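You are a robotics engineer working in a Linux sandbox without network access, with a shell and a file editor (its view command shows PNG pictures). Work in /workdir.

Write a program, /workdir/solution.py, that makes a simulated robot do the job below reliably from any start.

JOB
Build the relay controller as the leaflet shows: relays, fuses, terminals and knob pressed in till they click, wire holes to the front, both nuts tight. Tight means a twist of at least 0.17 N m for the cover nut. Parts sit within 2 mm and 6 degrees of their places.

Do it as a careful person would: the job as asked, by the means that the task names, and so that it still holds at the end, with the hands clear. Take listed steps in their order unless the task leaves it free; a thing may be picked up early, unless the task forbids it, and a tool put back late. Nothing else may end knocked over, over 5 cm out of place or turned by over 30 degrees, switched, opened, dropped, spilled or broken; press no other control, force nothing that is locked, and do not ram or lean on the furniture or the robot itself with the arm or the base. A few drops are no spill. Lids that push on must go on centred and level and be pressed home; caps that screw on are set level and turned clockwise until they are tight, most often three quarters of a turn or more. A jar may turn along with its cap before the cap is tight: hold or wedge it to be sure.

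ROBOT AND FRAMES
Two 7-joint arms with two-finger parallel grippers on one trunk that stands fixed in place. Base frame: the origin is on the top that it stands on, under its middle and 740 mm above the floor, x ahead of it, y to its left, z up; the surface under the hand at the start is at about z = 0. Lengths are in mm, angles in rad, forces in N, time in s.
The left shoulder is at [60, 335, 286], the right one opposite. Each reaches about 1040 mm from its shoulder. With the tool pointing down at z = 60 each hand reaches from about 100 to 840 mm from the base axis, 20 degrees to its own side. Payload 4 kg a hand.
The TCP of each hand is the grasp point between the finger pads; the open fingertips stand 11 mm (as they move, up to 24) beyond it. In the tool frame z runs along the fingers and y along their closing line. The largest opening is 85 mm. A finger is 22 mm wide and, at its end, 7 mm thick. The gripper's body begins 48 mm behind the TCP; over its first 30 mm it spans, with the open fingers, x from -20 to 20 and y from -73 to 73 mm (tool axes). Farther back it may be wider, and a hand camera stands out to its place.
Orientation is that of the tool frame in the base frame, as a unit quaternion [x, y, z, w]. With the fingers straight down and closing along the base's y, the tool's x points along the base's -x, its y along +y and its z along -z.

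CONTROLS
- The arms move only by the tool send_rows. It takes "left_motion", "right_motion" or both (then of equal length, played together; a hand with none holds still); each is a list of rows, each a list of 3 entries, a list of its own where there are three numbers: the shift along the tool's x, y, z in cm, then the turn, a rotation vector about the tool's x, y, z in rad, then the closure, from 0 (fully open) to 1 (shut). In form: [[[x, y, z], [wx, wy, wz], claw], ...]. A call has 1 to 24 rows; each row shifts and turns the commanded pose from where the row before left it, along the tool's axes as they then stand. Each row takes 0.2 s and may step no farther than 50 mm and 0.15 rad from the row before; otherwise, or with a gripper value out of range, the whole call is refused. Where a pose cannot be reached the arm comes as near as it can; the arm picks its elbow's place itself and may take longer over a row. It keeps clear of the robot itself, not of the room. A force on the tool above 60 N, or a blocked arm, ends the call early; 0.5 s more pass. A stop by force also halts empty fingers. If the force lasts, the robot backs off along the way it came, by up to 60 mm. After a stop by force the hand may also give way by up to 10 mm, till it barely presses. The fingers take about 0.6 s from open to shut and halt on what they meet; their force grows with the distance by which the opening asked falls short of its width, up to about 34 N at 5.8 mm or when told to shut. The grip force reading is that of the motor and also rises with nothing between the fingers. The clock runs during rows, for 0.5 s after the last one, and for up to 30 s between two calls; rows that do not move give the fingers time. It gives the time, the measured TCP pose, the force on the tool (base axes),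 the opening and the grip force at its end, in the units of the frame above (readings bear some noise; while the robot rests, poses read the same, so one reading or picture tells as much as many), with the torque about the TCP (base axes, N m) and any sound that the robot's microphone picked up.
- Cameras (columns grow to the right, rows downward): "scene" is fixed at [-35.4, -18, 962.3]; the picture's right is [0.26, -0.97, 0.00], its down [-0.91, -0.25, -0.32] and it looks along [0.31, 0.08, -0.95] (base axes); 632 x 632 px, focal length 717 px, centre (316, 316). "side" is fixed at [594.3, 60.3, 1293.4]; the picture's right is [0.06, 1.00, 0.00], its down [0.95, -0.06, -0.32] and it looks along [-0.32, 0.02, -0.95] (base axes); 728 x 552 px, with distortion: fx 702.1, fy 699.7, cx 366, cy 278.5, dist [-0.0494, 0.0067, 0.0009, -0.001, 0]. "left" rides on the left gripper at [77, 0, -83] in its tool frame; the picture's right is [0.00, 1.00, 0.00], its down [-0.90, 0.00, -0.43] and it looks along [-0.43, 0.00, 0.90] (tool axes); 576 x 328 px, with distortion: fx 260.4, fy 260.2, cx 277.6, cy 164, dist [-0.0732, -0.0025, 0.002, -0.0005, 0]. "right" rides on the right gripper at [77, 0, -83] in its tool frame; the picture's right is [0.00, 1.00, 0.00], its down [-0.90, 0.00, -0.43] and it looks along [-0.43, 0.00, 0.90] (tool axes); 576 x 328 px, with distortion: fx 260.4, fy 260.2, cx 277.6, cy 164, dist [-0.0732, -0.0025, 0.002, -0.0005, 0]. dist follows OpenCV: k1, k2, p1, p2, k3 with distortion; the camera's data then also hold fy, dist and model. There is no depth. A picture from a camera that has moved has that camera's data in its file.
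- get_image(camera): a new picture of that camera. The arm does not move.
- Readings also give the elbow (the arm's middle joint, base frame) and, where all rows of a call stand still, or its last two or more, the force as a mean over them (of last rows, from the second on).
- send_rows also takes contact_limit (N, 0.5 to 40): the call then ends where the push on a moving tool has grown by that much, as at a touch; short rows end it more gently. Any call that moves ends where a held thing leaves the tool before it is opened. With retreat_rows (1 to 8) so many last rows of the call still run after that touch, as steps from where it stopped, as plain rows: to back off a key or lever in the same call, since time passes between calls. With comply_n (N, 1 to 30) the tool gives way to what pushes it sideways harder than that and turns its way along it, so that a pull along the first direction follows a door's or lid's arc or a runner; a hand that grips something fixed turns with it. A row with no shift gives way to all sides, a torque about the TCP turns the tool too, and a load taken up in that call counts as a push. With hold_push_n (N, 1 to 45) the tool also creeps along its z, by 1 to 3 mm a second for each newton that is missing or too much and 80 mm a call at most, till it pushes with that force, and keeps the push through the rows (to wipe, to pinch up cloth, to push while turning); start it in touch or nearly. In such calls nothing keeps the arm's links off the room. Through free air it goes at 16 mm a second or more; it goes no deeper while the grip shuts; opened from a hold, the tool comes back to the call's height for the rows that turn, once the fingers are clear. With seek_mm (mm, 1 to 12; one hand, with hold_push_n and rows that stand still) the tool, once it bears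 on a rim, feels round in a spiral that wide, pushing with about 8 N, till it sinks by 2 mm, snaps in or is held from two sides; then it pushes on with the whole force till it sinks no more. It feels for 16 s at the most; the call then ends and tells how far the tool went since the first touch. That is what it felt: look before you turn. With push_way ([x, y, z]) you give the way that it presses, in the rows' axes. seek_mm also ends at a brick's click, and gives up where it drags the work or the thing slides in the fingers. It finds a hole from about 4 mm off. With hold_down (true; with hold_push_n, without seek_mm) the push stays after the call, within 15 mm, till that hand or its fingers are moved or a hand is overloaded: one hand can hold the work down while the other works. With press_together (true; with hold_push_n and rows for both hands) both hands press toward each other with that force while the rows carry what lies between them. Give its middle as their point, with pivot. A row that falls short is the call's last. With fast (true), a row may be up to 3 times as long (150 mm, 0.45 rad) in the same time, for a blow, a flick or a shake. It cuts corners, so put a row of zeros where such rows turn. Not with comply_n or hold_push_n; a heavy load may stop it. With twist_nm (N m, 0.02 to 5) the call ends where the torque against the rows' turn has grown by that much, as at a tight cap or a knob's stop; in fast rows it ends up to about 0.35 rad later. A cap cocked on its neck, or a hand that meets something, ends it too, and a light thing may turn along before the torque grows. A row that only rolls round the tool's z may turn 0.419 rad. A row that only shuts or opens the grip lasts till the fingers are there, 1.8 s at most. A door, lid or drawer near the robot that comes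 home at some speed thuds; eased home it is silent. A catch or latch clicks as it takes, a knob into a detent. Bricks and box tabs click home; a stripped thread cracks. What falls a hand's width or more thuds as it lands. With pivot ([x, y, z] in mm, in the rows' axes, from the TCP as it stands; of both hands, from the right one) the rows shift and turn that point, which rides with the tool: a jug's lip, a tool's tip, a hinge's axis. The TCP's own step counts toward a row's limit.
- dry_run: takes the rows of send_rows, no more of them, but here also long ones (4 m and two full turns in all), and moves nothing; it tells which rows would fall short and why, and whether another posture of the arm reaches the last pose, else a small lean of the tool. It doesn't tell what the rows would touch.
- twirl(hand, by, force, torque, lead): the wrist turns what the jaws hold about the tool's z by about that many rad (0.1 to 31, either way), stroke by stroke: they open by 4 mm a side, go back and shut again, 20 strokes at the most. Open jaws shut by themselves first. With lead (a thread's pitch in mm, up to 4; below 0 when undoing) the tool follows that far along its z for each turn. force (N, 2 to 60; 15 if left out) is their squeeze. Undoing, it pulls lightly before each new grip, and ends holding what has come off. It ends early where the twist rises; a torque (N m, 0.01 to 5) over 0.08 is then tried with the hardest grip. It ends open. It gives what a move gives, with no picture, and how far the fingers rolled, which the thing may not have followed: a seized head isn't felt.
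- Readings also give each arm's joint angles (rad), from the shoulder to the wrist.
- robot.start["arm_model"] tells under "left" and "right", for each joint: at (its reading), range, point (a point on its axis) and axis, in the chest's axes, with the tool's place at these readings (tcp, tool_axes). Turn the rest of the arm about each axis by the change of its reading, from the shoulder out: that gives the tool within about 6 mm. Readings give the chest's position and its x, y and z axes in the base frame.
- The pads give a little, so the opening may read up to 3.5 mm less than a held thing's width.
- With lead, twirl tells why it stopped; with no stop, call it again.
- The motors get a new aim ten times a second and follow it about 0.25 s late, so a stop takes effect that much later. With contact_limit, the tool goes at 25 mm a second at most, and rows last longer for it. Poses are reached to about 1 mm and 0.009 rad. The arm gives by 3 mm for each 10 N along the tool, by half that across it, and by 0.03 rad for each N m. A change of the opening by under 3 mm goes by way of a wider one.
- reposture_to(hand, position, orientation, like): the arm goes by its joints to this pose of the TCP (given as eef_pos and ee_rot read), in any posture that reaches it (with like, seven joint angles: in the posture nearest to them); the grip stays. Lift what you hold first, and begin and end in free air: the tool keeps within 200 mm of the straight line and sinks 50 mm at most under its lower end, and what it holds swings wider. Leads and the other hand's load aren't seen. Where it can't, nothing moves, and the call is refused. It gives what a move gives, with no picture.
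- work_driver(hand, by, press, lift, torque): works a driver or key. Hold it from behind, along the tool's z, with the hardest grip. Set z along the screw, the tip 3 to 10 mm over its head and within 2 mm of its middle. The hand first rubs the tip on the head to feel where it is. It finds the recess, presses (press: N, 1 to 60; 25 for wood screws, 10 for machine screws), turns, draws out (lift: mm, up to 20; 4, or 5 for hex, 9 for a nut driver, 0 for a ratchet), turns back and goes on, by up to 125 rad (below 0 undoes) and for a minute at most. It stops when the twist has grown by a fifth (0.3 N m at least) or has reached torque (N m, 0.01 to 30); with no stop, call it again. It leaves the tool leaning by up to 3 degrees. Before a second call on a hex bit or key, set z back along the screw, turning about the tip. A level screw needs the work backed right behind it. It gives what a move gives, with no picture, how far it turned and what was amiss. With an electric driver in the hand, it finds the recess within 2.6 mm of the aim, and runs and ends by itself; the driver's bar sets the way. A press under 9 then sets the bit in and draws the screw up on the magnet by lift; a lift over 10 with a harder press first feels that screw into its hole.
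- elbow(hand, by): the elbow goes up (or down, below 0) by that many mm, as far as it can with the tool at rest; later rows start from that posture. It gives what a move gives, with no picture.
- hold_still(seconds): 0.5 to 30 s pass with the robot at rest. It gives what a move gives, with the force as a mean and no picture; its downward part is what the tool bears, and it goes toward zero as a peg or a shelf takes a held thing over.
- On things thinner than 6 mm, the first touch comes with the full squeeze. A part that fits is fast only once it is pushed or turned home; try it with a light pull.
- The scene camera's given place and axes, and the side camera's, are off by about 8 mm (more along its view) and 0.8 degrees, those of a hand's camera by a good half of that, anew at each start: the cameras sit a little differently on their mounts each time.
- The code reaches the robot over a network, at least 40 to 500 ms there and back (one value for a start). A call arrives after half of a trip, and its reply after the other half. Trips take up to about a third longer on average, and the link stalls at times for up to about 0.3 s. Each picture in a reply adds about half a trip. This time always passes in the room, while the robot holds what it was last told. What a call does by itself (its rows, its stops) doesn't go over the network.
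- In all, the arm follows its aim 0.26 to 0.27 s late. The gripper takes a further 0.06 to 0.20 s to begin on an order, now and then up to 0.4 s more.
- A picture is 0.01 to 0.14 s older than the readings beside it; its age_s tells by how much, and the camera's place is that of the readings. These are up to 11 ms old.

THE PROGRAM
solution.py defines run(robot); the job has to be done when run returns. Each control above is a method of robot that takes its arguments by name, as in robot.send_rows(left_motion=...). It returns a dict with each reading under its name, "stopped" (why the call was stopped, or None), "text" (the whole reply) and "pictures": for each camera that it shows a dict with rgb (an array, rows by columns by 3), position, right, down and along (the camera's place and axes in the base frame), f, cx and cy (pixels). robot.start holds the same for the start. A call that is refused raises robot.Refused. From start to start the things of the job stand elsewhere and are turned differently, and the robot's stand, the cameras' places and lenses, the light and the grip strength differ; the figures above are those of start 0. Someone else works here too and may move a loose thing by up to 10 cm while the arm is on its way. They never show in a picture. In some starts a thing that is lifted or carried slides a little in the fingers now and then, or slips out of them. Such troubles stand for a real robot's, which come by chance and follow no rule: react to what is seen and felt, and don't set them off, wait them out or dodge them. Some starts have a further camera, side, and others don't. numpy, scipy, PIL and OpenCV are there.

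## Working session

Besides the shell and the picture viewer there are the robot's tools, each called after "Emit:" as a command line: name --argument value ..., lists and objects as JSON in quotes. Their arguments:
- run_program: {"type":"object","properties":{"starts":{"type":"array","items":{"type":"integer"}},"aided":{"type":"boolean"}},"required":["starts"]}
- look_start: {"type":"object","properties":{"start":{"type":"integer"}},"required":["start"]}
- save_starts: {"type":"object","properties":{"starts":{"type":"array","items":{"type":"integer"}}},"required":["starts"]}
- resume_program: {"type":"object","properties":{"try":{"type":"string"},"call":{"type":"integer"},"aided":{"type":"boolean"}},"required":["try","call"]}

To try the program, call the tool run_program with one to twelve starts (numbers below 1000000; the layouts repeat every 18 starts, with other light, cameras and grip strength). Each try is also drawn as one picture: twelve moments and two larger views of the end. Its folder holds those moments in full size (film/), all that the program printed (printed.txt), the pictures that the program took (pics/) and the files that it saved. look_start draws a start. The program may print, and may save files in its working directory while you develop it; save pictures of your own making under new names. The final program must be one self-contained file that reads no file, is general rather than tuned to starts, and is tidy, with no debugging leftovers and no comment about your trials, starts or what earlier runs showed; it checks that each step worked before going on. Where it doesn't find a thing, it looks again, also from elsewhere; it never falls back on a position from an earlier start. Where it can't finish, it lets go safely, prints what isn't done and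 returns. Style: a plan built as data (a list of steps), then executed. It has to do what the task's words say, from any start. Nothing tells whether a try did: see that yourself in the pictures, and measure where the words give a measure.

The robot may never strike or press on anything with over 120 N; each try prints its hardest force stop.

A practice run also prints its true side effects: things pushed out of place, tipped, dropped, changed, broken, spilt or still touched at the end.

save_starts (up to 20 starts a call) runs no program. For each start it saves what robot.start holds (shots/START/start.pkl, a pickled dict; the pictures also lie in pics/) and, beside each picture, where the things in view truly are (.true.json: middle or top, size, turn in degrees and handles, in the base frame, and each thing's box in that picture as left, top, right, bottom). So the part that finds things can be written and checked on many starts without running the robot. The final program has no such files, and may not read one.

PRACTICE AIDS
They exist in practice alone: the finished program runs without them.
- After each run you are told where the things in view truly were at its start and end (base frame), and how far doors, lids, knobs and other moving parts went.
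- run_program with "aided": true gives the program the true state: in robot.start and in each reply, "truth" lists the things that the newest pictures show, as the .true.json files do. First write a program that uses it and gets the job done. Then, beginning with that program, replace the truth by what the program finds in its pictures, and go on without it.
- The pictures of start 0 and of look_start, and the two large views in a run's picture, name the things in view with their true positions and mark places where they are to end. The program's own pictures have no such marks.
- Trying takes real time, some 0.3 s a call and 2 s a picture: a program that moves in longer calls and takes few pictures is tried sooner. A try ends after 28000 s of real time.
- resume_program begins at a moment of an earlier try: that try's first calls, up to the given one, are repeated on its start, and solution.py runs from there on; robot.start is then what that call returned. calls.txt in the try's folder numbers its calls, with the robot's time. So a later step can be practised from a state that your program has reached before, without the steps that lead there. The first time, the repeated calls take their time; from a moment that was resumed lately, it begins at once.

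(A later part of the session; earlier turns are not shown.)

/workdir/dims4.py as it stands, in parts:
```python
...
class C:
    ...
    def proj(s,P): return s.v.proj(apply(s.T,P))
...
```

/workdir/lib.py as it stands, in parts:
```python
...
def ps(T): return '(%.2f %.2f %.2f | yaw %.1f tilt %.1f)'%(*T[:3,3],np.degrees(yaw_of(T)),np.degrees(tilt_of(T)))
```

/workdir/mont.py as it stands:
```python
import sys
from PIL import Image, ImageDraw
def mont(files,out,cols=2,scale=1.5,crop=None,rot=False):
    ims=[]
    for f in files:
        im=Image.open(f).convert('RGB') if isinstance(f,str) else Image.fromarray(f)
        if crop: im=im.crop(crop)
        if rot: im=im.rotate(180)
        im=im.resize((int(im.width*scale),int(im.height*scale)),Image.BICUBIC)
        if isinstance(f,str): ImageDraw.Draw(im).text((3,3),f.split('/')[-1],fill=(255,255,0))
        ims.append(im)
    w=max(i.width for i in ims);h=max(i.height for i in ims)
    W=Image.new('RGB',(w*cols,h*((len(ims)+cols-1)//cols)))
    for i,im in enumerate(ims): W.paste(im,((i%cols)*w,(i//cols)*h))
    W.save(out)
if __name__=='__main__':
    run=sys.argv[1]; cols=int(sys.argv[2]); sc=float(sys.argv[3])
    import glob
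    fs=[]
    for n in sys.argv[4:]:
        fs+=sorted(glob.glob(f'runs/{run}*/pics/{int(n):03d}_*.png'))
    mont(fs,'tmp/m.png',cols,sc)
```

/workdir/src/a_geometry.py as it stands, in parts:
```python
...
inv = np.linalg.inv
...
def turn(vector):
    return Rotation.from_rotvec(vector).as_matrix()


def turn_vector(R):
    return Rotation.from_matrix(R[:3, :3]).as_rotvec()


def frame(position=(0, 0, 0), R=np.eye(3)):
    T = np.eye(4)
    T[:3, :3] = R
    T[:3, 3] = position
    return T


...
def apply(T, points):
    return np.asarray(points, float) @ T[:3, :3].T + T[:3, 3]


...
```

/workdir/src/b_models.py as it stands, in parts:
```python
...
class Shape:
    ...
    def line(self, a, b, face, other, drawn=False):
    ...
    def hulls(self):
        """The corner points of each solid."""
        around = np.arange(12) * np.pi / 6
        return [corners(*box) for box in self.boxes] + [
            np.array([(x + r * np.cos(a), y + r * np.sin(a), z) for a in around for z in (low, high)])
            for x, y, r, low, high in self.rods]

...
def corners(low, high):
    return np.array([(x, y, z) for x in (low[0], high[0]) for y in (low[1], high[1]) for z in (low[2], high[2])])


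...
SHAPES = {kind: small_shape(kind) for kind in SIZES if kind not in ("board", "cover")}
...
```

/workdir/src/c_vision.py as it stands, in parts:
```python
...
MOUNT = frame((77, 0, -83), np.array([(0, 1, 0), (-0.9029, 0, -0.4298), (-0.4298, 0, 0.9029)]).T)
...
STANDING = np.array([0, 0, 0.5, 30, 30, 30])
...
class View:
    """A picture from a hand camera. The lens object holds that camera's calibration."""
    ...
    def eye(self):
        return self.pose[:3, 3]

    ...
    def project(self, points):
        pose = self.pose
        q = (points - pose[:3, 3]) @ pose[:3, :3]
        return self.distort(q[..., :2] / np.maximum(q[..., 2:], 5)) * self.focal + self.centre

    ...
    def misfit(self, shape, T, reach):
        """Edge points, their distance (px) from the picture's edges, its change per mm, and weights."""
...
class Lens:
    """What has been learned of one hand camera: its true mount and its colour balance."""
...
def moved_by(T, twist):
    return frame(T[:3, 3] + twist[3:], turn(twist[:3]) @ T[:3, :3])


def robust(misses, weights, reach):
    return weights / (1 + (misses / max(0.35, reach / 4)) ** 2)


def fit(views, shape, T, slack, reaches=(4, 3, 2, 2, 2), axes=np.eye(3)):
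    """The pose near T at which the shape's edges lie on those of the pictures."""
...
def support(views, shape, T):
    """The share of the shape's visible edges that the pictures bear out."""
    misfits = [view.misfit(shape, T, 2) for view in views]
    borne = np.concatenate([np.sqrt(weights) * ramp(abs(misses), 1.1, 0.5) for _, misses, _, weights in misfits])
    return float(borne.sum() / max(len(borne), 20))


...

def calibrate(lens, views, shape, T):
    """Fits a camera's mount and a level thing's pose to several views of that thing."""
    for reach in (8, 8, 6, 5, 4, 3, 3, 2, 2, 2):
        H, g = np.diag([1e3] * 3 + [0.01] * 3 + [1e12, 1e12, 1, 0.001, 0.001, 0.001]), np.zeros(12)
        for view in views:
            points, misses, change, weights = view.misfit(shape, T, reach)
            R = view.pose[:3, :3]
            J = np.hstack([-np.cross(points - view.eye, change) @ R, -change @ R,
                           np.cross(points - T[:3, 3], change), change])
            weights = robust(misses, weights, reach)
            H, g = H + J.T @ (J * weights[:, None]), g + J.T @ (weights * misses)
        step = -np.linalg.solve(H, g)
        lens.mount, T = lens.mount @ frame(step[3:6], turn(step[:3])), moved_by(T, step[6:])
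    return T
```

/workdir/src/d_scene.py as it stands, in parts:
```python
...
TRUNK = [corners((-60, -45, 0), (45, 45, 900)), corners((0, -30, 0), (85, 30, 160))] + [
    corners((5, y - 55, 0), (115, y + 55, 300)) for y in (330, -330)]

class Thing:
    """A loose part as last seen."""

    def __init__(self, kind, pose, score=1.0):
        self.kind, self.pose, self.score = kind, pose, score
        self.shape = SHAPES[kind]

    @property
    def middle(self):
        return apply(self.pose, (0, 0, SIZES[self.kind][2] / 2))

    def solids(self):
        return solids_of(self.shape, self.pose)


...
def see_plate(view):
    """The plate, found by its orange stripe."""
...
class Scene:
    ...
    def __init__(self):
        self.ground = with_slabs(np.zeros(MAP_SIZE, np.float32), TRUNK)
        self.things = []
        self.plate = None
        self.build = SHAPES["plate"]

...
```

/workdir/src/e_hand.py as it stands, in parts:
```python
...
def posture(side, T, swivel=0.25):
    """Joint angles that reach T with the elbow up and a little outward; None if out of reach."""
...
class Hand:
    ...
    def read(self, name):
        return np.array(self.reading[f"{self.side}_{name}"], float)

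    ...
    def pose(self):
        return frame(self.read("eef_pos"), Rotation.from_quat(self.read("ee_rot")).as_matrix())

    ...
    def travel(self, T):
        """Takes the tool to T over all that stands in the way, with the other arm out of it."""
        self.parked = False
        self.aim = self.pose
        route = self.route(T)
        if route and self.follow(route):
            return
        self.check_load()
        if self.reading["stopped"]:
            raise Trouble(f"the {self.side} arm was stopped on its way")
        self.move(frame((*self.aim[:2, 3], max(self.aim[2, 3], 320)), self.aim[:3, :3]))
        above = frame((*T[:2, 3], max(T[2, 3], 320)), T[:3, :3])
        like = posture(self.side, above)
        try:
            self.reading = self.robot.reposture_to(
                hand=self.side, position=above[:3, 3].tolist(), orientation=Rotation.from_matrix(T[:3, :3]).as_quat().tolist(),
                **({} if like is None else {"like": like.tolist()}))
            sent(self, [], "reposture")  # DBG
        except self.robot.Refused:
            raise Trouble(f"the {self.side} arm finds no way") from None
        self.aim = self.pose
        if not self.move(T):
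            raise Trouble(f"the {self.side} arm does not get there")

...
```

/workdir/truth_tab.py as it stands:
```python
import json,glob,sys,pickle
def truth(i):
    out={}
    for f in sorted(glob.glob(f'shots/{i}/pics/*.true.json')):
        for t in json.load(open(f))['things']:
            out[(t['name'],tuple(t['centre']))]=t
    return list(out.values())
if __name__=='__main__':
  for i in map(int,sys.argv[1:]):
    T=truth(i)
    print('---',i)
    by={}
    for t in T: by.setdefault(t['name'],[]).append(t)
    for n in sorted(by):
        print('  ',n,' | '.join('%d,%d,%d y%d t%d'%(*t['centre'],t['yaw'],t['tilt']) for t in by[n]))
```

Emit:
run_program --starts '[36,40]'

```text
start 36: the program ran to its end; ended at 137 s after 60 calls; force stops 0; side effects: none; picture: runs/012_start36/film.png
truly, at the start (base frame, mm): spacer middle [473.0, 72.0, 6.0], turned -90.0 degrees; spacer middle [228.0, -83.0, 14.0], turned 159.0 degrees; spacer middle [449.0, -120.0, 14.0], turned 155.0 degrees; spacer middle [171.0, 89.0, 6.0], turned -34.0 degrees; controller board middle [218.0, 265.0, 43.0], turned 60.0 degrees; controller cover middle [396.0, 285.0, 37.0], turned -90.0 degrees; plug-in relay middle [410.0, -85.0, 26.0], turned -90.0 degrees; plug-in relay middle [410.0, -145.0, 26.0], turned -90.0 degrees; plug-in relay middle [410.0, -205.0, 26.0], turned -90.0 degrees; green terminal middle [290.0, -85.0, 25.0], turned -90.0 degrees; green terminal middle [290.0, -145.0, 25.0], turned -90.0 degrees; supply terminal middle [290.0, -205.0, 25.0], turned -90.0 degrees; red fuse middle [350.0, -85.0, 24.0], turned -90.0 degrees; blue fuse middle [350.0, -145.0, 24.0], turned -90.0 degrees; cover nut middle [222.0, 128.0, 15.0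], turned -169.0 degrees; cover nut middle [240.0, 36.0, 15.0], turned -90.0 degrees
truly, at the end (base frame, mm): spacer middle [473.0, 72.0, 6.0], turned -90.0 degrees; spacer middle [228.0, -83.0, 14.0], turned 159.0 degrees; spacer middle [449.0, -120.0, 14.0], turned 155.0 degrees; spacer middle [171.0, 89.0, 6.0], turned -34.0 degrees; controller board middle [218.0, 265.0, 43.0], turned 60.0 degrees; controller cover middle [396.0, 285.0, 37.0], turned -90.0 degrees; plug-in relay middle [410.0, -85.0, 26.0], turned -90.0 degrees; plug-in relay middle [410.0, -145.0, 26.0], turned -90.0 degrees; plug-in relay middle [410.0, -205.0, 26.0], turned -90.0 degrees; green terminal middle [290.0, -85.0, 25.0], turned -90.0 degrees; green terminal middle [290.0, -145.0, 25.0], turned -90.0 degrees; supply terminal middle [290.0, -205.0, 25.0], turned -90.0 degrees; red fuse middle [350.0, -85.0, 24.0], turned -90.0 degrees; blue fuse middle [350.0, -145.0, 24.0], turned -90.0 degrees; cover nut middle [222.0, 128.0, 15.0], turned -169.0 degrees; cover nut middle [240.0, 36.0, 15.0], turned -90.0 degrees

start 40: the program ran to its end; ended at 139 s after 60 calls; force stops 0; side effects: none; picture: runs/012_start40/film.png
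truly, at the start (base frame, mm): spacer middle [406.0, 182.0, 14.0], turned -132.0 degrees; spacer middle [601.0, -182.0, 6.0], turned 31.0 degrees; spacer middle [156.0, 131.0, 6.0], turned -145.0 degrees; spacer middle [451.0, -129.0, 14.0], turned -61.0 degrees; controller board middle [236.0, 338.0, 45.0], turned -77.0 degrees; controller cover middle [401.0, 378.0, 37.0], turned 124.0 degrees; plug-in relay middle [410.0, -85.0, 26.0], turned -90.0 degrees; plug-in relay middle [410.0, -145.0, 26.0], turned -90.0 degrees; plug-in relay middle [410.0, -205.0, 26.0], turned -90.0 degrees; green terminal middle [290.0, -85.0, 25.0], turned -90.0 degrees; green terminal middle [235.0, -141.0, 15.0], turned 95.0 degrees; supply terminal middle [290.0, -205.0, 25.0], turned -90.0 degrees; red fuse middle [350.0, -85.0, 24.0], turned -90.0 degrees; blue fuse middle [350.0, -145.0, 24.0], turned -90.0 degrees; cover nut middle [233.0, 171.0, 15.0], turned 58.0 degrees; cover nut middle [240.0, 36.0, 15.0], turned -90.0 degrees
truly, at the end (base frame, mm): spacer middle [406.0, 182.0, 14.0], turned -132.0 degrees; spacer middle [601.0, -182.0, 6.0], turned 31.0 degrees; spacer middle [156.0, 131.0, 6.0], turned -145.0 degrees; spacer middle [451.0, -129.0, 14.0], turned -61.0 degrees; controller board middle [236.0, 338.0, 45.0], turned -77.0 degrees; controller cover middle [401.0, 378.0, 37.0], turned 124.0 degrees; plug-in relay middle [410.0, -85.0, 26.0], turned -90.0 degrees; plug-in relay middle [410.0, -145.0, 26.0], turned -90.0 degrees; plug-in relay middle [410.0, -205.0, 26.0], turned -90.0 degrees; green terminal middle [290.0, -85.0, 25.0], turned -90.0 degrees; green terminal middle [235.0, -141.0, 15.0], turned 95.0 degrees; supply terminal middle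 [290.0, -205.0, 25.0], turned -90.0 degrees; red fuse middle [350.0, -85.0, 24.0], turned -90.0 degrees; blue fuse middle [350.0, -145.0, 24.0], turned -90.0 degrees; cover nut middle [233.0, 171.0, 15.0], turned 58.0 degrees; cover nut middle [240.0, 36.0, 15.0], turned -90.0 degrees
```

```bash
cd /workdir && grep -v PIC runs/012_start36/log.txt | cut -c1-200; grep -E "^[a-zA-Z]" runs/012_start40/log.txt; cat >> lib.py <<'EOF'
def load(run):
    d=pickle.load(open(sorted(glob.glob(f'/workdir/runs/{run}*/pics.pkl'))[0],'rb'));lens={}
    for sd,L in d['lenses'].items(): lens[sd]=Lens();vars(lens[sd]).update(L)
    class Lazy(dict):
        def __missing__(s,i):
            p=d['pics'][i];C=p['tool']@MOUNT
            v=View(dict(rgb=cv2.imdecode(p['rgb'],1),position=C[:3,3],right=C[:3,0],down=C[:3,1],along=C[:3,2],f=p['focal'][0],fy=p['focal'][1],cx=p['centre'][0],cy=p['centre'][1],dist=p['warp']),lens[p['side']],p['opening'])
            v.side=p['side'];v.p=p;v.n=i;s[i]=v;return v
    V=Lazy();V.n=len(d['pics']);V.ground=d['ground'].astype(np.float32)
    return V
EOF
python3 -c "
from lib import *
V=load('012_start36');print(V.n)
mont([V[i].rgb.astype(np.uint8) for i in list(range(8))+[8,10,15,V.n-1]],'tmp/m.png',3,0.9)"
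```

```text
   #1 r t3 n9 (400.5 -470.0 301.7 | yaw -57.5 tilt 0.1) F [ 0.2 -0.6  0.4] w85.4  
   #2 l t4 n2 (438.5 140.1 319.9 | yaw 0.0 tilt 0.0) F [ 0.2 -0.2 -0.5] w85.3  
   #3 l t7 n0 (490.0 340.0 319.5 | yaw 0.2 tilt 11.9) F [-0.2 -0.5 -0.7] w85.3 reposture 
   #4 l t8 n1 (491.6 339.7 291.7 | yaw -0.3 tilt 12.3) F [-0.2  0.6  0.1] w85.3  
   #6 l t11 n8 (486.4 109.5 288.9 | yaw -0.2 tilt 11.7) F [-0.1  0.3  1.1] w85.3  
   #8 l t13 n8 (272.5 107.6 291.8 | yaw 0.3 tilt 11.8) F [ 0.4 -0.6  0.5] w85.3  
   #10 l t15 n1 (274.5 108.6 319.0 | yaw 0.3 tilt 11.8) F [ 0.2  0.1 -0.7] w85.3  
   #11 l t21 n0 (300.4 339.8 320.1 | yaw 0.2 tilt 11.9) F [-0.3  0.1  0.1] w85.3 reposture 
   #12 l t22 n2 (299.0 340.4 289.5 | yaw -0.2 tilt 12.3) F [-0.9 -0.5  0.1] w85.3  
   #14 l t26 n11 (402.2 470.8 300.1 | yaw 57.2 tilt 0.4) F [-0.1  0.3 -0.4] w85.3  
   #15 r t27 n1 (399.8 -471.1 318.5 | yaw -57.4 tilt 0.3) F [-1.2 -0.8 -0.7] w85.4  
   #16 r t30 n0 (490.1 -340.2 320.1 | yaw 0.1 tilt 11.9) F [-0.6 -0.1  0.2] w85.4 reposture 
   #17 r t31 n2 (489.8 -340.2 289.7 | yaw -0.0 tilt 12.0) F [-0.2  0.2 -0.3] w85.4  
   #19 r t34 n8 (490.5 -111.0 293.7 | yaw -0.0 tilt 12.0) F [-0.3 -1.  -0.7] w85.4  
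   #21 r t37 n8 (270.2 -106.4 287.4 | yaw 0.0 tilt 11.9) F [-0.2  0.3 -0.3] w85.4  
   #23 r t39 n2 (271.2 -107.1 320.8 | yaw 0.0 tilt 11.9) F [-0.3  0.5  0.7] w85.4  
   #24 r t45 n0 (300.4 -340.4 320.2 | yaw -0.1 tilt 11.8) F [0.1 0.8 0.8] w85.4 reposture 
   #25 r t46 n2 (299.1 -341.3 289.2 | yaw 0.0 tilt 12.3) F [ 0.5 -0.4 -0.7] w85.4  
plate (338.26 70.91 14.07 | yaw 0.3 tilt 0.0)
   #27 r t57 n14 (333.2 -34.5 168.4 | yaw -0.1 tilt 11.8) F [ 0.6 -0.2 -0.2] w85.4  right hand out of reach, approached as far as the arm can: row 10 (row 10: joint 1 at its end (1 is at the shoulder)
   #28 r t59 n6 (334.5 -37.3 321.5 | yaw 0.0 tilt 11.7) F [0.  0.8 0.2] w85.4  
   #29 r t66 n0 (346.4 70.3 320.2 | yaw 0.0 tilt 11.8) F [ 0.7 -0.4  0.2] w85.4 reposture 
   #30 r t68 n7 (346.4 71.7 126.6 | yaw -0.0 tilt 12.2) F [ 0.  -0.6  0. ] w85.4  
   #32 r t72 n14 (325.4 105.7 117.9 | yaw -70.0 tilt 12.1) F [ 0.5  0.6 -0.6] w85.4  
   #34 r t76 n14 (329.9 65.8 126.2 | yaw -140.0 tilt 12.2) F [ 0.3  0.2 -0.3] w85.4  
   #36 r t80 n14 (369.0 53.4 120.3 | yaw 150.0 tilt 10.1) F [ 0.1 -0.5 -0.3] w85.4  
   #38 r t84 n14 (356.7 105.0 120.9 | yaw -119.7 tilt 11.8) F [ 1.2  0.  -0.9] w85.4  
   #40 r t88 n15 (349.3 62.5 125.2 | yaw -40.2 tilt 14.0) F [-0.6  1.  -0.8] w85.4  
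calibrated right (333.45 70.47 18.85 | yaw 2.5 tilt 0.0) 0.2959090381553464 [-7.87 -3.15 -2.57] [-0.93  2.75 -1.65] [-1.12  0.31  0.23]
   #42 r t93 n17 (396.4 -470.2 300.7 | yaw -57.2 tilt 0.0) F [ 0.6  0.1 -0.3] w85.4  
   #43 l t97 n13 (341.3 68.2 131.6 | yaw 0.1 tilt 12.1) F [ 0.   1.1 -0.6] w85.3  
   #45 l t100 n14 (330.0 51.7 131.7 | yaw 35.0 tilt 0.3) F [ 0.2  0.3 -0.2] w85.3  left hand out of reach, approached as far as the arm can: row 8 (row 8: joint 1 at its end (1 is at the shoulder); sh
   #46 l t102 n7 (329.7 50.5 320.7 | yaw 34.9 tilt 0.4) F [-0.3 -0.3 -0.4] w85.3  
   #47 l t109 n0 (320.3 34.2 320.1 | yaw 69.8 tilt 12.1) F [ 0.  -0.2  0.3] w85.3 reposture 
   #48 l t112 n7 (320.5 35.8 124.7 | yaw 70.4 tilt 11.9) F [ 0.6 -0.8  0.9] w85.3  
   #50 l t116 n14 (326.0 74.8 130.5 | yaw 139.9 tilt 11.9) F [ 0.5 -0.2  0.3] w85.3  
   #52 l t120 n14 (364.3 87.9 125.4 | yaw -150.0 tilt 10.0) F [-0.6  0.  -0.3] w85.3  
   #54 l t124 n14 (352.3 36.5 123.9 | yaw 120.0 tilt 11.9) F [ 0.9  0.  -0.7] w85.3  
   #56 l t128 n15 (341.8 79.7 131.4 | yaw 39.8 tilt 13.8) F [-0.8 -0.5  0.1] w85.3  
calibrated left (331.22 69.89 12.02 | yaw -0.1 tilt 0.0) 0.387144607508666 [4.59 4.66 0.43] [ 3.04 -1.46  0.78] [ 0.65 -0.5  -0.21]
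   #58 l t135 n24 (258.4 143.1 195.4 | yaw -172.6 tilt 26.7) F [1.5 0.6 0. ] w85.3  
   #59 l t136 n3 (249.7 148.9 200.0 | yaw -159.7 tilt 30.2) F [ 0.8 -0.5 -0.4] w85.3  
plate (320.87 70.02 17.22 | yaw 0.1 tilt 0.0)
calibrated right (323.17 69.94 19.56 | yaw 9.3 tilt 0.0) 0.2502171879189315 [-4.19  2.75 -1.53] [ 0.2   0.78 -8.88] [0.81 0.66 0.26]
calibrated left (323.27 69.29 14.55 | yaw 5.0 tilt 0.0) 0.21064807034999808 [10.13 -1.27 -1.59] [-0.28 -2.26  3.31] [-0.81 -0.45 -0.34]
21
```

View /workdir/tmp/m.png

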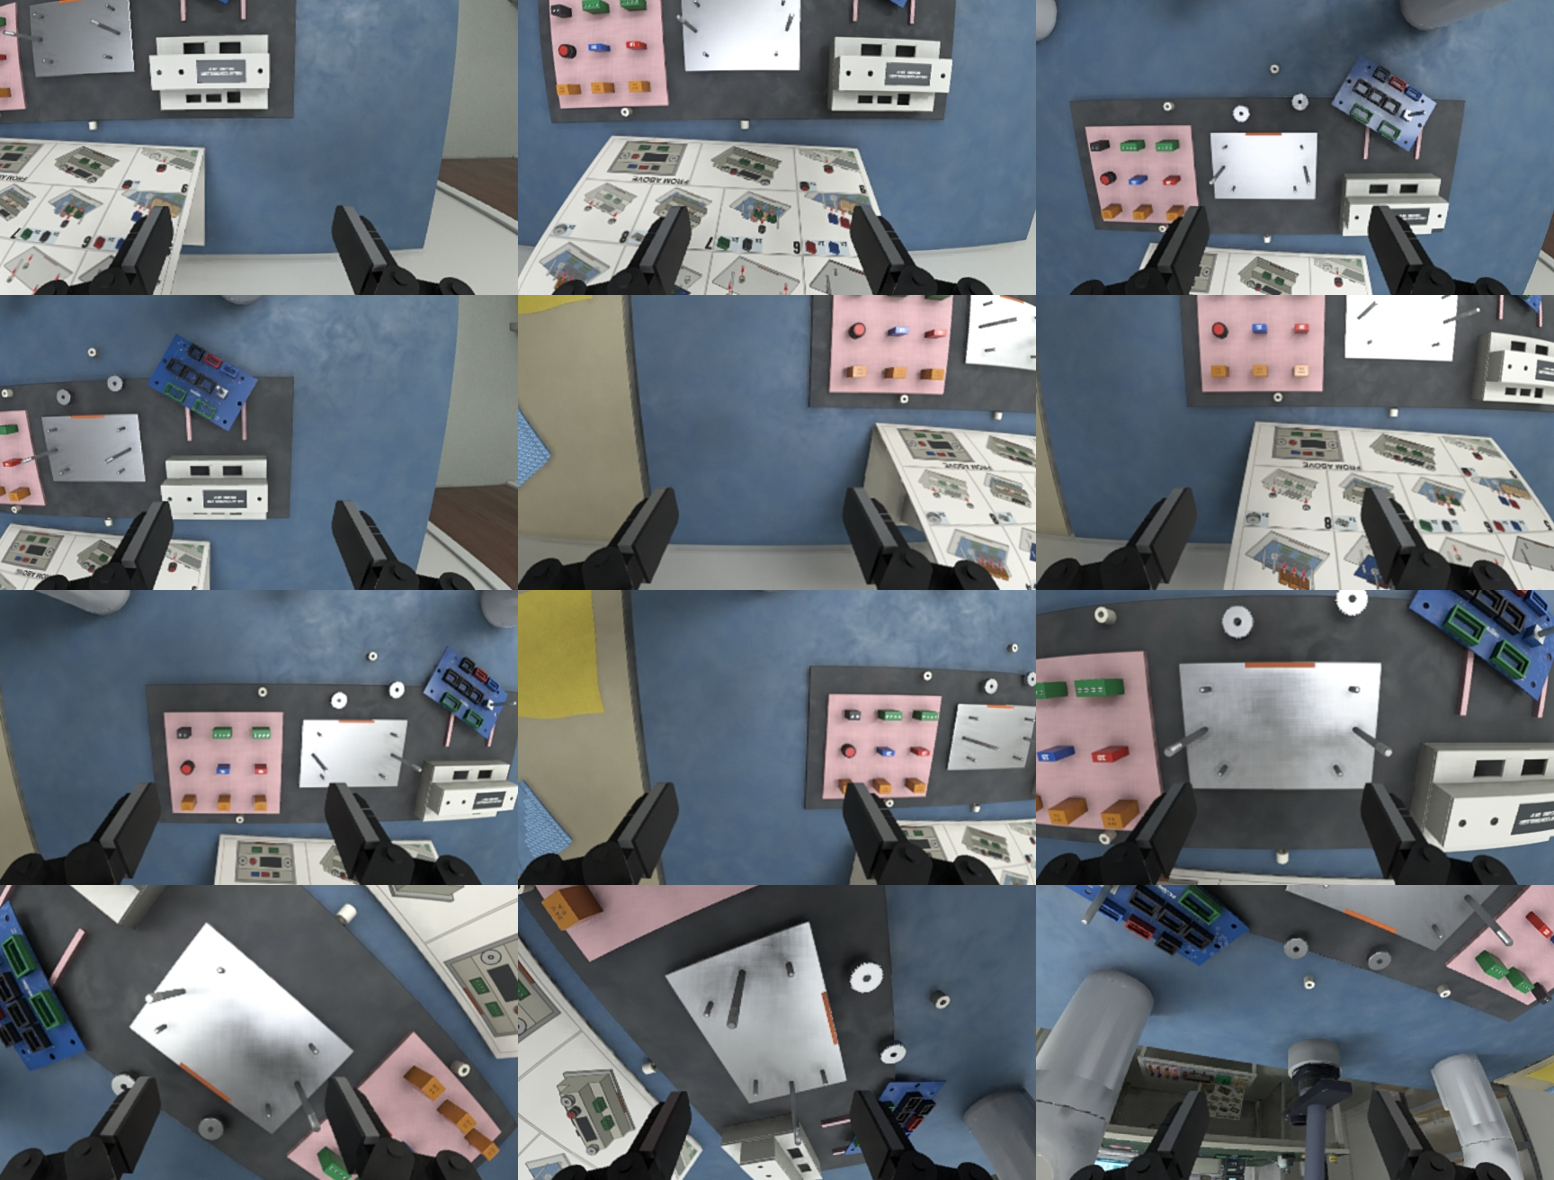

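```bash
cd /workdir && grep -h "out of reach" runs/012_start*/log.txt | cut -c90-500; python3 -c "
from lib import *
V=load('012_start36')
for i in range(V.n): p=V[i].p;print(i,p['side'][0],p['q'],posture(p['side'],p['tool']))
r=pickle.load(open('shots/0/start.pkl','rb'));print([j['range'] for j in r['arm_model']['left']['joints']] if 'joints' in r['arm_model']['left'] else r['arm_model']['left'])
"
```

```text
 hand out of reach, approached as far as the arm can: row 10 (row 10: joint 1 at its end (1 is at the shoulder); short by 5.0 mm and 0.0 rad)
and out of reach, approached as far as the arm can: row 8 (row 8: joint 1 at its end (1 is at the shoulder); short by 3.0 mm and 0.105 rad)
nd out of reach, approached as far as the arm can: row 10 (row 10: joint 1 at its end (1 is at the shoulder); short by 6.0 mm and 0.0 rad)
and out of reach, approached as far as the arm can: row 8 (row 8: joint 1 at its end (1 is at the shoulder); short by 5.0 mm and 0.105 rad)
0 l [-0.3   0.52 -0.48  1.3   0.2   1.59  2.98] [-0.29  0.5  -0.46  1.32  0.18  1.58  2.99]
1 l [ 0.15  0.62 -0.53  1.14  0.18  1.61  2.52] [ 0.21  0.59 -0.4   1.16  0.11  1.6   2.56]
2 l [ 0.14  0.19 -0.64  1.76 -0.04  1.37  2.37] [-0.14  0.22 -0.99  1.78  0.03  1.37  2.27]
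3 l [ 1.71 -0.33  1.45  1.94  0.26  1.46  2.79] [-1.35  0.18 -1.5   1.91  0.14  1.43  2.95]
4 r [-0.3   0.51 -0.47  1.32  0.2   1.57  2.98] [-0.3   0.5  -0.46  1.33  0.18  1.57  2.99]
5 r [ 0.15  0.63 -0.53  1.11  0.18  1.64  2.52] [ 0.21  0.6  -0.39  1.12  0.11  1.63  2.58]
6 r [ 0.15  0.19 -0.63  1.77 -0.03  1.36  2.37] [-0.12  0.23 -0.98  1.79  0.03  1.36  2.28]
7 r [ 1.7  -0.33  1.45  1.94  0.26  1.46  2.79] [-1.34  0.18 -1.48  1.91  0.14  1.43  2.95]
8 r [ 0.62  0.75 -0.41  1.45  0.11  1.12  2.15] [ 0.64  0.74 -0.36  1.46  0.08  1.11  2.17]
9 r [1.16 0.76 0.08 1.39 0.1  1.15 0.78] [ 0.92  0.78 -0.35  1.39  0.41  1.2   0.54]
10 r [ 1.27  0.51  0.36  1.9  -0.22  0.57 -0.09] [ 0.68  0.53 -0.48  1.89  0.54  0.63 -0.79]
11 r [ 1.15  0.71  0.59  1.59 -0.61  1.1  -0.85] [ 0.55  0.69 -0.38  1.57  0.08  0.96 -1.43]
12 r [ 1.11  0.84  0.27  1.23 -0.17  1.31  0.21] [ 0.82  0.85 -0.33  1.22  0.25  1.31 -0.1 ]
13 r [ 0.62  0.65 -0.25  1.63 -0.12  0.89  1.69] [ 0.53  0.66 -0.4   1.64 -0.    0.89  1.59]
14 l [ 3.06 -0.79  2.03  1.85  0.59  1.1   1.88] [ 0.33  0.55 -0.46  1.82  0.11  0.97  2.32]
15 l [ 0.62  0.58 -0.51  1.83  0.51  1.    0.51] [ 0.66  0.55 -0.46  1.85  0.47  0.99  0.54]
16 l [ 0.57  0.31 -0.25  2.22  0.23  0.43 -0.29] [ 0.23  0.36 -0.69  2.23  0.57  0.49 -0.65]
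17 l [ 0.54  0.48 -0.02  1.9  -0.2   0.85 -0.94] [ 0.21  0.52 -0.49  1.9   0.1   0.84 -1.24]
18 l [ 0.61  0.63 -0.33  1.67  0.25  1.09  0.01] [ 0.56  0.64 -0.41  1.68  0.3   1.1  -0.04]
19 l [-0.09  0.65 -0.93  1.93  0.36  0.85  1.46] [ 0.17  0.49 -0.51  1.96  0.    0.81  1.81]
20 l [ 0.2   0.33 -0.2   2.01 -0.31  1.22 -0.59] [-0.13  0.38 -0.64  2.02 -0.19  1.18 -0.77]
{'at': [-0.05061, 0.24609, -0.55641, 1.57935, 0.13212, 1.35385, 2.62044], 'range': [[-3.05433, 3.05433], [-2.19911, 2.19911], [-3.05433, 3.05433], [0.03491, 2.53073], [-3.05433, 3.05433], [-2.04204, 2.04204], [-3.05433, 3.05433]], 'point': [[60.0, 330.0, -128.3], [59.7, 335.4, 0.0], [110.6, 344.3, 204.1], [158.8, 341.3, 408.9], [332.4, 234.5, 364.9], [422.0, 182.8, 342.1], [421.9, 182.7, 174.7]], 'axis': [[0.0, 0.0, -1.0], [-0.0505, 0.9987, 0.0], [0.2434, 0.0123, 0.9699], [0.4687, 0.8739, -0.1287], [0.8471, -0.486, -0.2151], [0.4976, 0.8674, 0.0], [0.0, -0.0001, -1.0]], 'slides': [False, False, False, False, False, False, False], 'tcp': [421.9, 182.7, 32.6], 'tool_axes': [[-1.0, -0.0003, 0.0], [-0.0003, 1.0, -0.0001], [0.0, -0.0001, -1.0]]}
```

```bash
cd /workdir && cat > t2.py <<'EOF'
from lib import *
import json
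V=load('012_start36');v=V[20];v.lens.mount=MOUNT
im=cv2.resize(v.rgb.astype(np.uint8),None,fx=5,fy=5,interpolation=cv2.INTER_CUBIC)
im=np.clip(255*(im/255)**.6,0,255).astype(np.uint8)
def wire(im,proj,sol,col):
    for s in sol:
        P=proj(s)
        for i in range(8):
            for j in range(i):
                if bin(i^j).count('1')==1: cv2.line(im,tuple(P[i].astype(int).tolist()),tuple(P[j].astype(int).tolist()),col,1)
S=[corners((-50,-50,0),(50,50,40)),corners((-50,-25,60),(85,25,100))]
wire(im,lambda p:v.project(p)*5,S,(255,255,0))
c=json.load(open('start0/pics/000_scene.json'));print(c)
sc=cv2.resize(cv2.imread('shots/0/pics/000_scene.png')[...,::-1],None,fx=3,fy=3)
R=np.array([c['right'],c['down'],c['along']]).T
def pj(p): q=(p-c['position'])@R;return (q[:,:2]/q[:,2:]*c['f']+316)*3
wire(sc,pj,S,(255,255,0))
mont([im[750:1450,1200:1900],sc[1196:1896,600:1300]],'tmp/m.png',2,1)
EOF
python3 t2.py
```

```text
{'position': [-35.4, -18.0, 962.3], 'right': [0.2614, -0.9652, 0.0], 'down': [-0.913, -0.2472, -0.3246], 'along': [0.3133, 0.0848, -0.9458], 'f': 716.6, 'cx': 316.0, 'cy': 316.0, 'age_s': 0.057}
```

View /workdir/tmp/m.png

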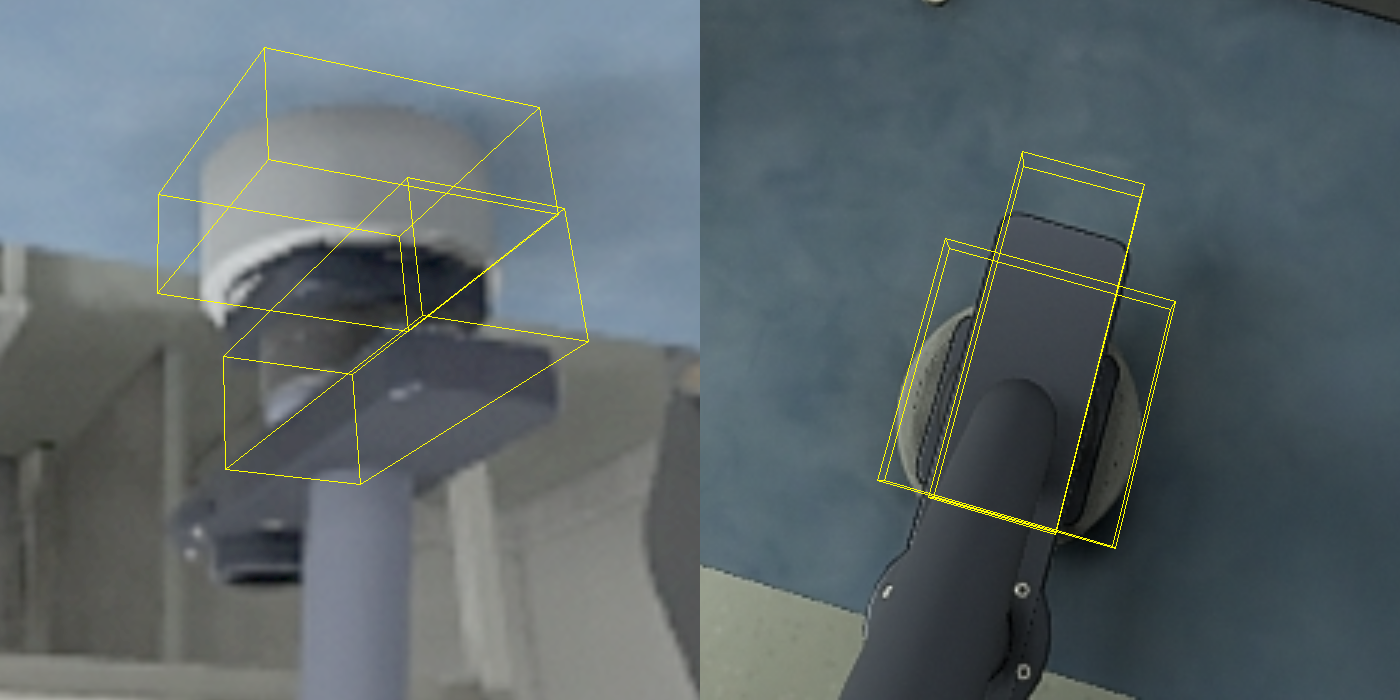

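```bash
cd /workdir && python3 - <<'EOF'
p='src/c_vision.py';s=open(p).read()
a=s.index('def calibrate(')
s=s[:a]+'''def calibrate(lens, views, shape, seen):
    """Fits a camera's mount and a level thing's pose to several views, given the pose that each one suggests."""
    marks = np.vstack(shape.hulls())
    sightings = [apply(inv(view.pose) @ T, marks) for view, T in zip(views, seen)]
    T = seen[0]
    for reach in (0, 0, 0, 5, 4, 3, 3, 2, 2, 2):
        H, g = np.diag([1e3] * 3 + [0.01] * 3 + [1e12, 1e12, 1, 0.001, 0.001, 0.001]), np.zeros(12)
        for view, sighting in zip(views, sightings):
            if reach:
                points, misses, change, weights = view.misfit(shape, T, reach)
                weights = robust(misses, weights, reach)
            else:
                points, change = np.repeat(apply(T, marks), 3, 0), np.tile(np.eye(3), (len(marks), 1))
                misses = (apply(T, marks) - apply(view.pose, sighting)).ravel()
                weights = np.ones(len(misses))
            R = view.pose[:3, :3]
            J = np.hstack([-np.cross(points - view.eye, change) @ R, -change @ R,
                           np.cross(points - T[:3, 3], change), change])
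            H, g = H + J.T @ (J * weights[:, None]), g + J.T @ (weights * misses)
        step = -np.linalg.solve(H, g)
        lens.mount, T = lens.mount @ frame(step[3:6], turn(step[:3])), moved_by(T, step[6:])
    return T
'''
open(p,'w').write(s)
p='src/d_scene.py';s=open(p).read()
a=s.index('TRUNK =');b=s.index('class Thing')
s=s[:a]+'''ROBOT = [corners((-100, -50, 0), (50, 50, 75)), corners((-100, -28, 0), (62, 28, 130)), corners((-60, -20, 0), (5, 20, 900)),
         corners((10, 280, 0), (110, 380, 340)), corners((10, -380, 0), (110, -280, 340))]


'''+s[b:]
s=s.replace('np.float32), TRUNK)','np.float32), ROBOT)')
open(p,'w').write(s)
p='src/e_hand.py';s=open(p).read()
s=s.replace("like = posture(self.side, above)","like = posture(self.side, above, 0.0)")
open(p,'w').write(s)
EOF
cat > t.py <<'EOF'
from lib import *
import time
for run in sys.argv[1:]:
    V=load(run)
    for sd,idx in(('right',range(8,14)),('left',range(14,20))):
        W=[V[i] for i in idx];lens=W[0].lens;lens.mount=MOUNT
        t=time.time()
        seen=[see_plate(v) for v in W]
        print([x and '%.2f'%x.score+ps(x.pose) for x in seen])
        T=calibrate(lens,[v for v,x in zip(W,seen) if x],SHAPES['plate'],[x.pose for x in seen if x])
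        print(sd,ps(T),support(W,SHAPES['plate'],T),(inv(MOUNT)@lens.mount)[:3,3],np.degrees(turn_vector(inv(MOUNT)@lens.mount)),time.time()-t)
        for v in W: print('   ',ps(fit([v],SHAPES['plate'],T,STANDING)),'%.2f'%support([v],SHAPES['plate'],T))
EOF
python3 t.py 012_start36 012_start40
```

```text
['0.79(329.68 66.29 17.22 | yaw 0.1 tilt 0.0)', '0.73(325.69 69.42 16.77 | yaw -0.0 tilt 0.0)', '0.77(327.15 73.56 16.92 | yaw 0.2 tilt 0.0)', '0.76(332.46 73.61 16.88 | yaw 0.1 tilt 0.0)', '0.64(326.32 72.23 16.05 | yaw 0.2 tilt 0.0)', '0.80(327.13 67.31 17.20 | yaw 0.0 tilt 0.0)']
right (329.80 70.34 15.70 | yaw -0.0 tilt 0.0) 0.8860828221830894 [ 3.97 -1.48  1.45] [-0.34  0.03  0.1 ] 3.063835859298706
    (329.74 70.43 15.85 | yaw -0.0 tilt 0.0) 0.91
    (329.74 70.27 15.69 | yaw -0.1 tilt 0.0) 0.89
    (329.72 70.34 15.66 | yaw 0.0 tilt 0.0) 0.92
    (330.04 70.39 15.98 | yaw 0.1 tilt 0.0) 0.88
    (329.76 69.90 15.25 | yaw 0.0 tilt 0.0) 0.74
    (329.79 70.37 15.83 | yaw -0.0 tilt 0.0) 0.95
['0.79(338.51 71.33 14.32 | yaw 0.3 tilt 0.0)', '0.76(331.38 78.40 18.56 | yaw 0.0 tilt 0.0)', '0.79(322.60 75.08 14.60 | yaw 0.4 tilt 0.0)', '0.69(323.01 64.97 17.79 | yaw 0.4 tilt 0.0)', '0.74(324.80 76.70 18.25 | yaw 0.2 tilt 0.0)', '0.81(335.61 76.52 14.30 | yaw 0.3 tilt 0.0)']
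left (329.82 70.28 15.76 | yaw -0.0 tilt 0.0) 0.9007949452361781 [-1.92 -7.93 -3.23] [0.04 0.21 0.29] 2.621140241622925
    (329.94 70.23 15.57 | yaw -0.0 tilt 0.0) 0.90
    (329.65 70.08 16.14 | yaw -0.1 tilt 0.0) 0.89
    (329.90 70.37 15.79 | yaw 0.0 tilt 0.0) 0.92
    (329.84 70.24 15.78 | yaw 0.1 tilt 0.0) 0.87
    (329.76 70.38 15.64 | yaw 0.0 tilt 0.0) 0.87
    (329.78 70.22 15.78 | yaw -0.0 tilt 0.0) 0.95
['0.77(321.98 71.07 17.71 | yaw 0.0 tilt 0.0)', '0.74(327.85 77.86 13.83 | yaw -0.1 tilt 0.0)', '0.75(336.41 75.25 17.57 | yaw 0.1 tilt 0.0)', '0.75(336.51 65.75 14.13 | yaw -0.0 tilt 0.0)', '0.71(334.49 76.71 13.69 | yaw -0.1 tilt 0.0)', '0.74(324.47 75.88 17.80 | yaw -0.1 tilt 0.0)']
right (329.97 70.27 15.91 | yaw -0.2 tilt 0.0) 0.8942924255557597 [-0.76  4.92  3.61] [-0.63  0.02  0.26] 3.270408868789673
    (329.88 70.38 16.20 | yaw -0.2 tilt 0.0) 0.87
    (329.97 70.22 15.98 | yaw -0.2 tilt 0.0) 0.91
    (329.94 70.45 15.92 | yaw -0.3 tilt 0.0) 0.92
    (329.90 70.29 15.77 | yaw -0.2 tilt 0.0) 0.89
    (330.01 70.19 15.69 | yaw -0.3 tilt 0.0) 0.88
    (329.97 70.09 16.19 | yaw -0.2 tilt 0.0) 0.90
['0.76(327.68 66.39 9.56 | yaw 0.2 tilt 0.0)', None, '0.78(334.19 72.40 9.95 | yaw 0.3 tilt 0.0)', '0.50(332.73 73.11 15.68 | yaw 0.5 tilt 0.0)', '0.75(332.99 73.08 9.30 | yaw 0.3 tilt 0.0)', '0.79(330.69 65.78 10.01 | yaw 0.3 tilt 0.0)']
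left (329.81 70.43 16.63 | yaw -0.2 tilt 0.0) 0.8937778396883309 [ 5.15  2.25 -5.93] [-0.37 -0.27  0.5 ] 3.054124355316162
    (329.79 70.47 16.44 | yaw -0.3 tilt 0.0) 0.90
    (329.59 69.99 16.83 | yaw -0.3 tilt 0.0) 0.84
    (329.93 70.69 16.78 | yaw -0.2 tilt 0.0) 0.91
    (329.87 70.41 16.69 | yaw -0.2 tilt 0.0) 0.89
    (329.72 70.33 16.52 | yaw -0.2 tilt 0.0) 0.87
    (329.86 70.43 16.81 | yaw -0.3 tilt 0.0) 0.93
```

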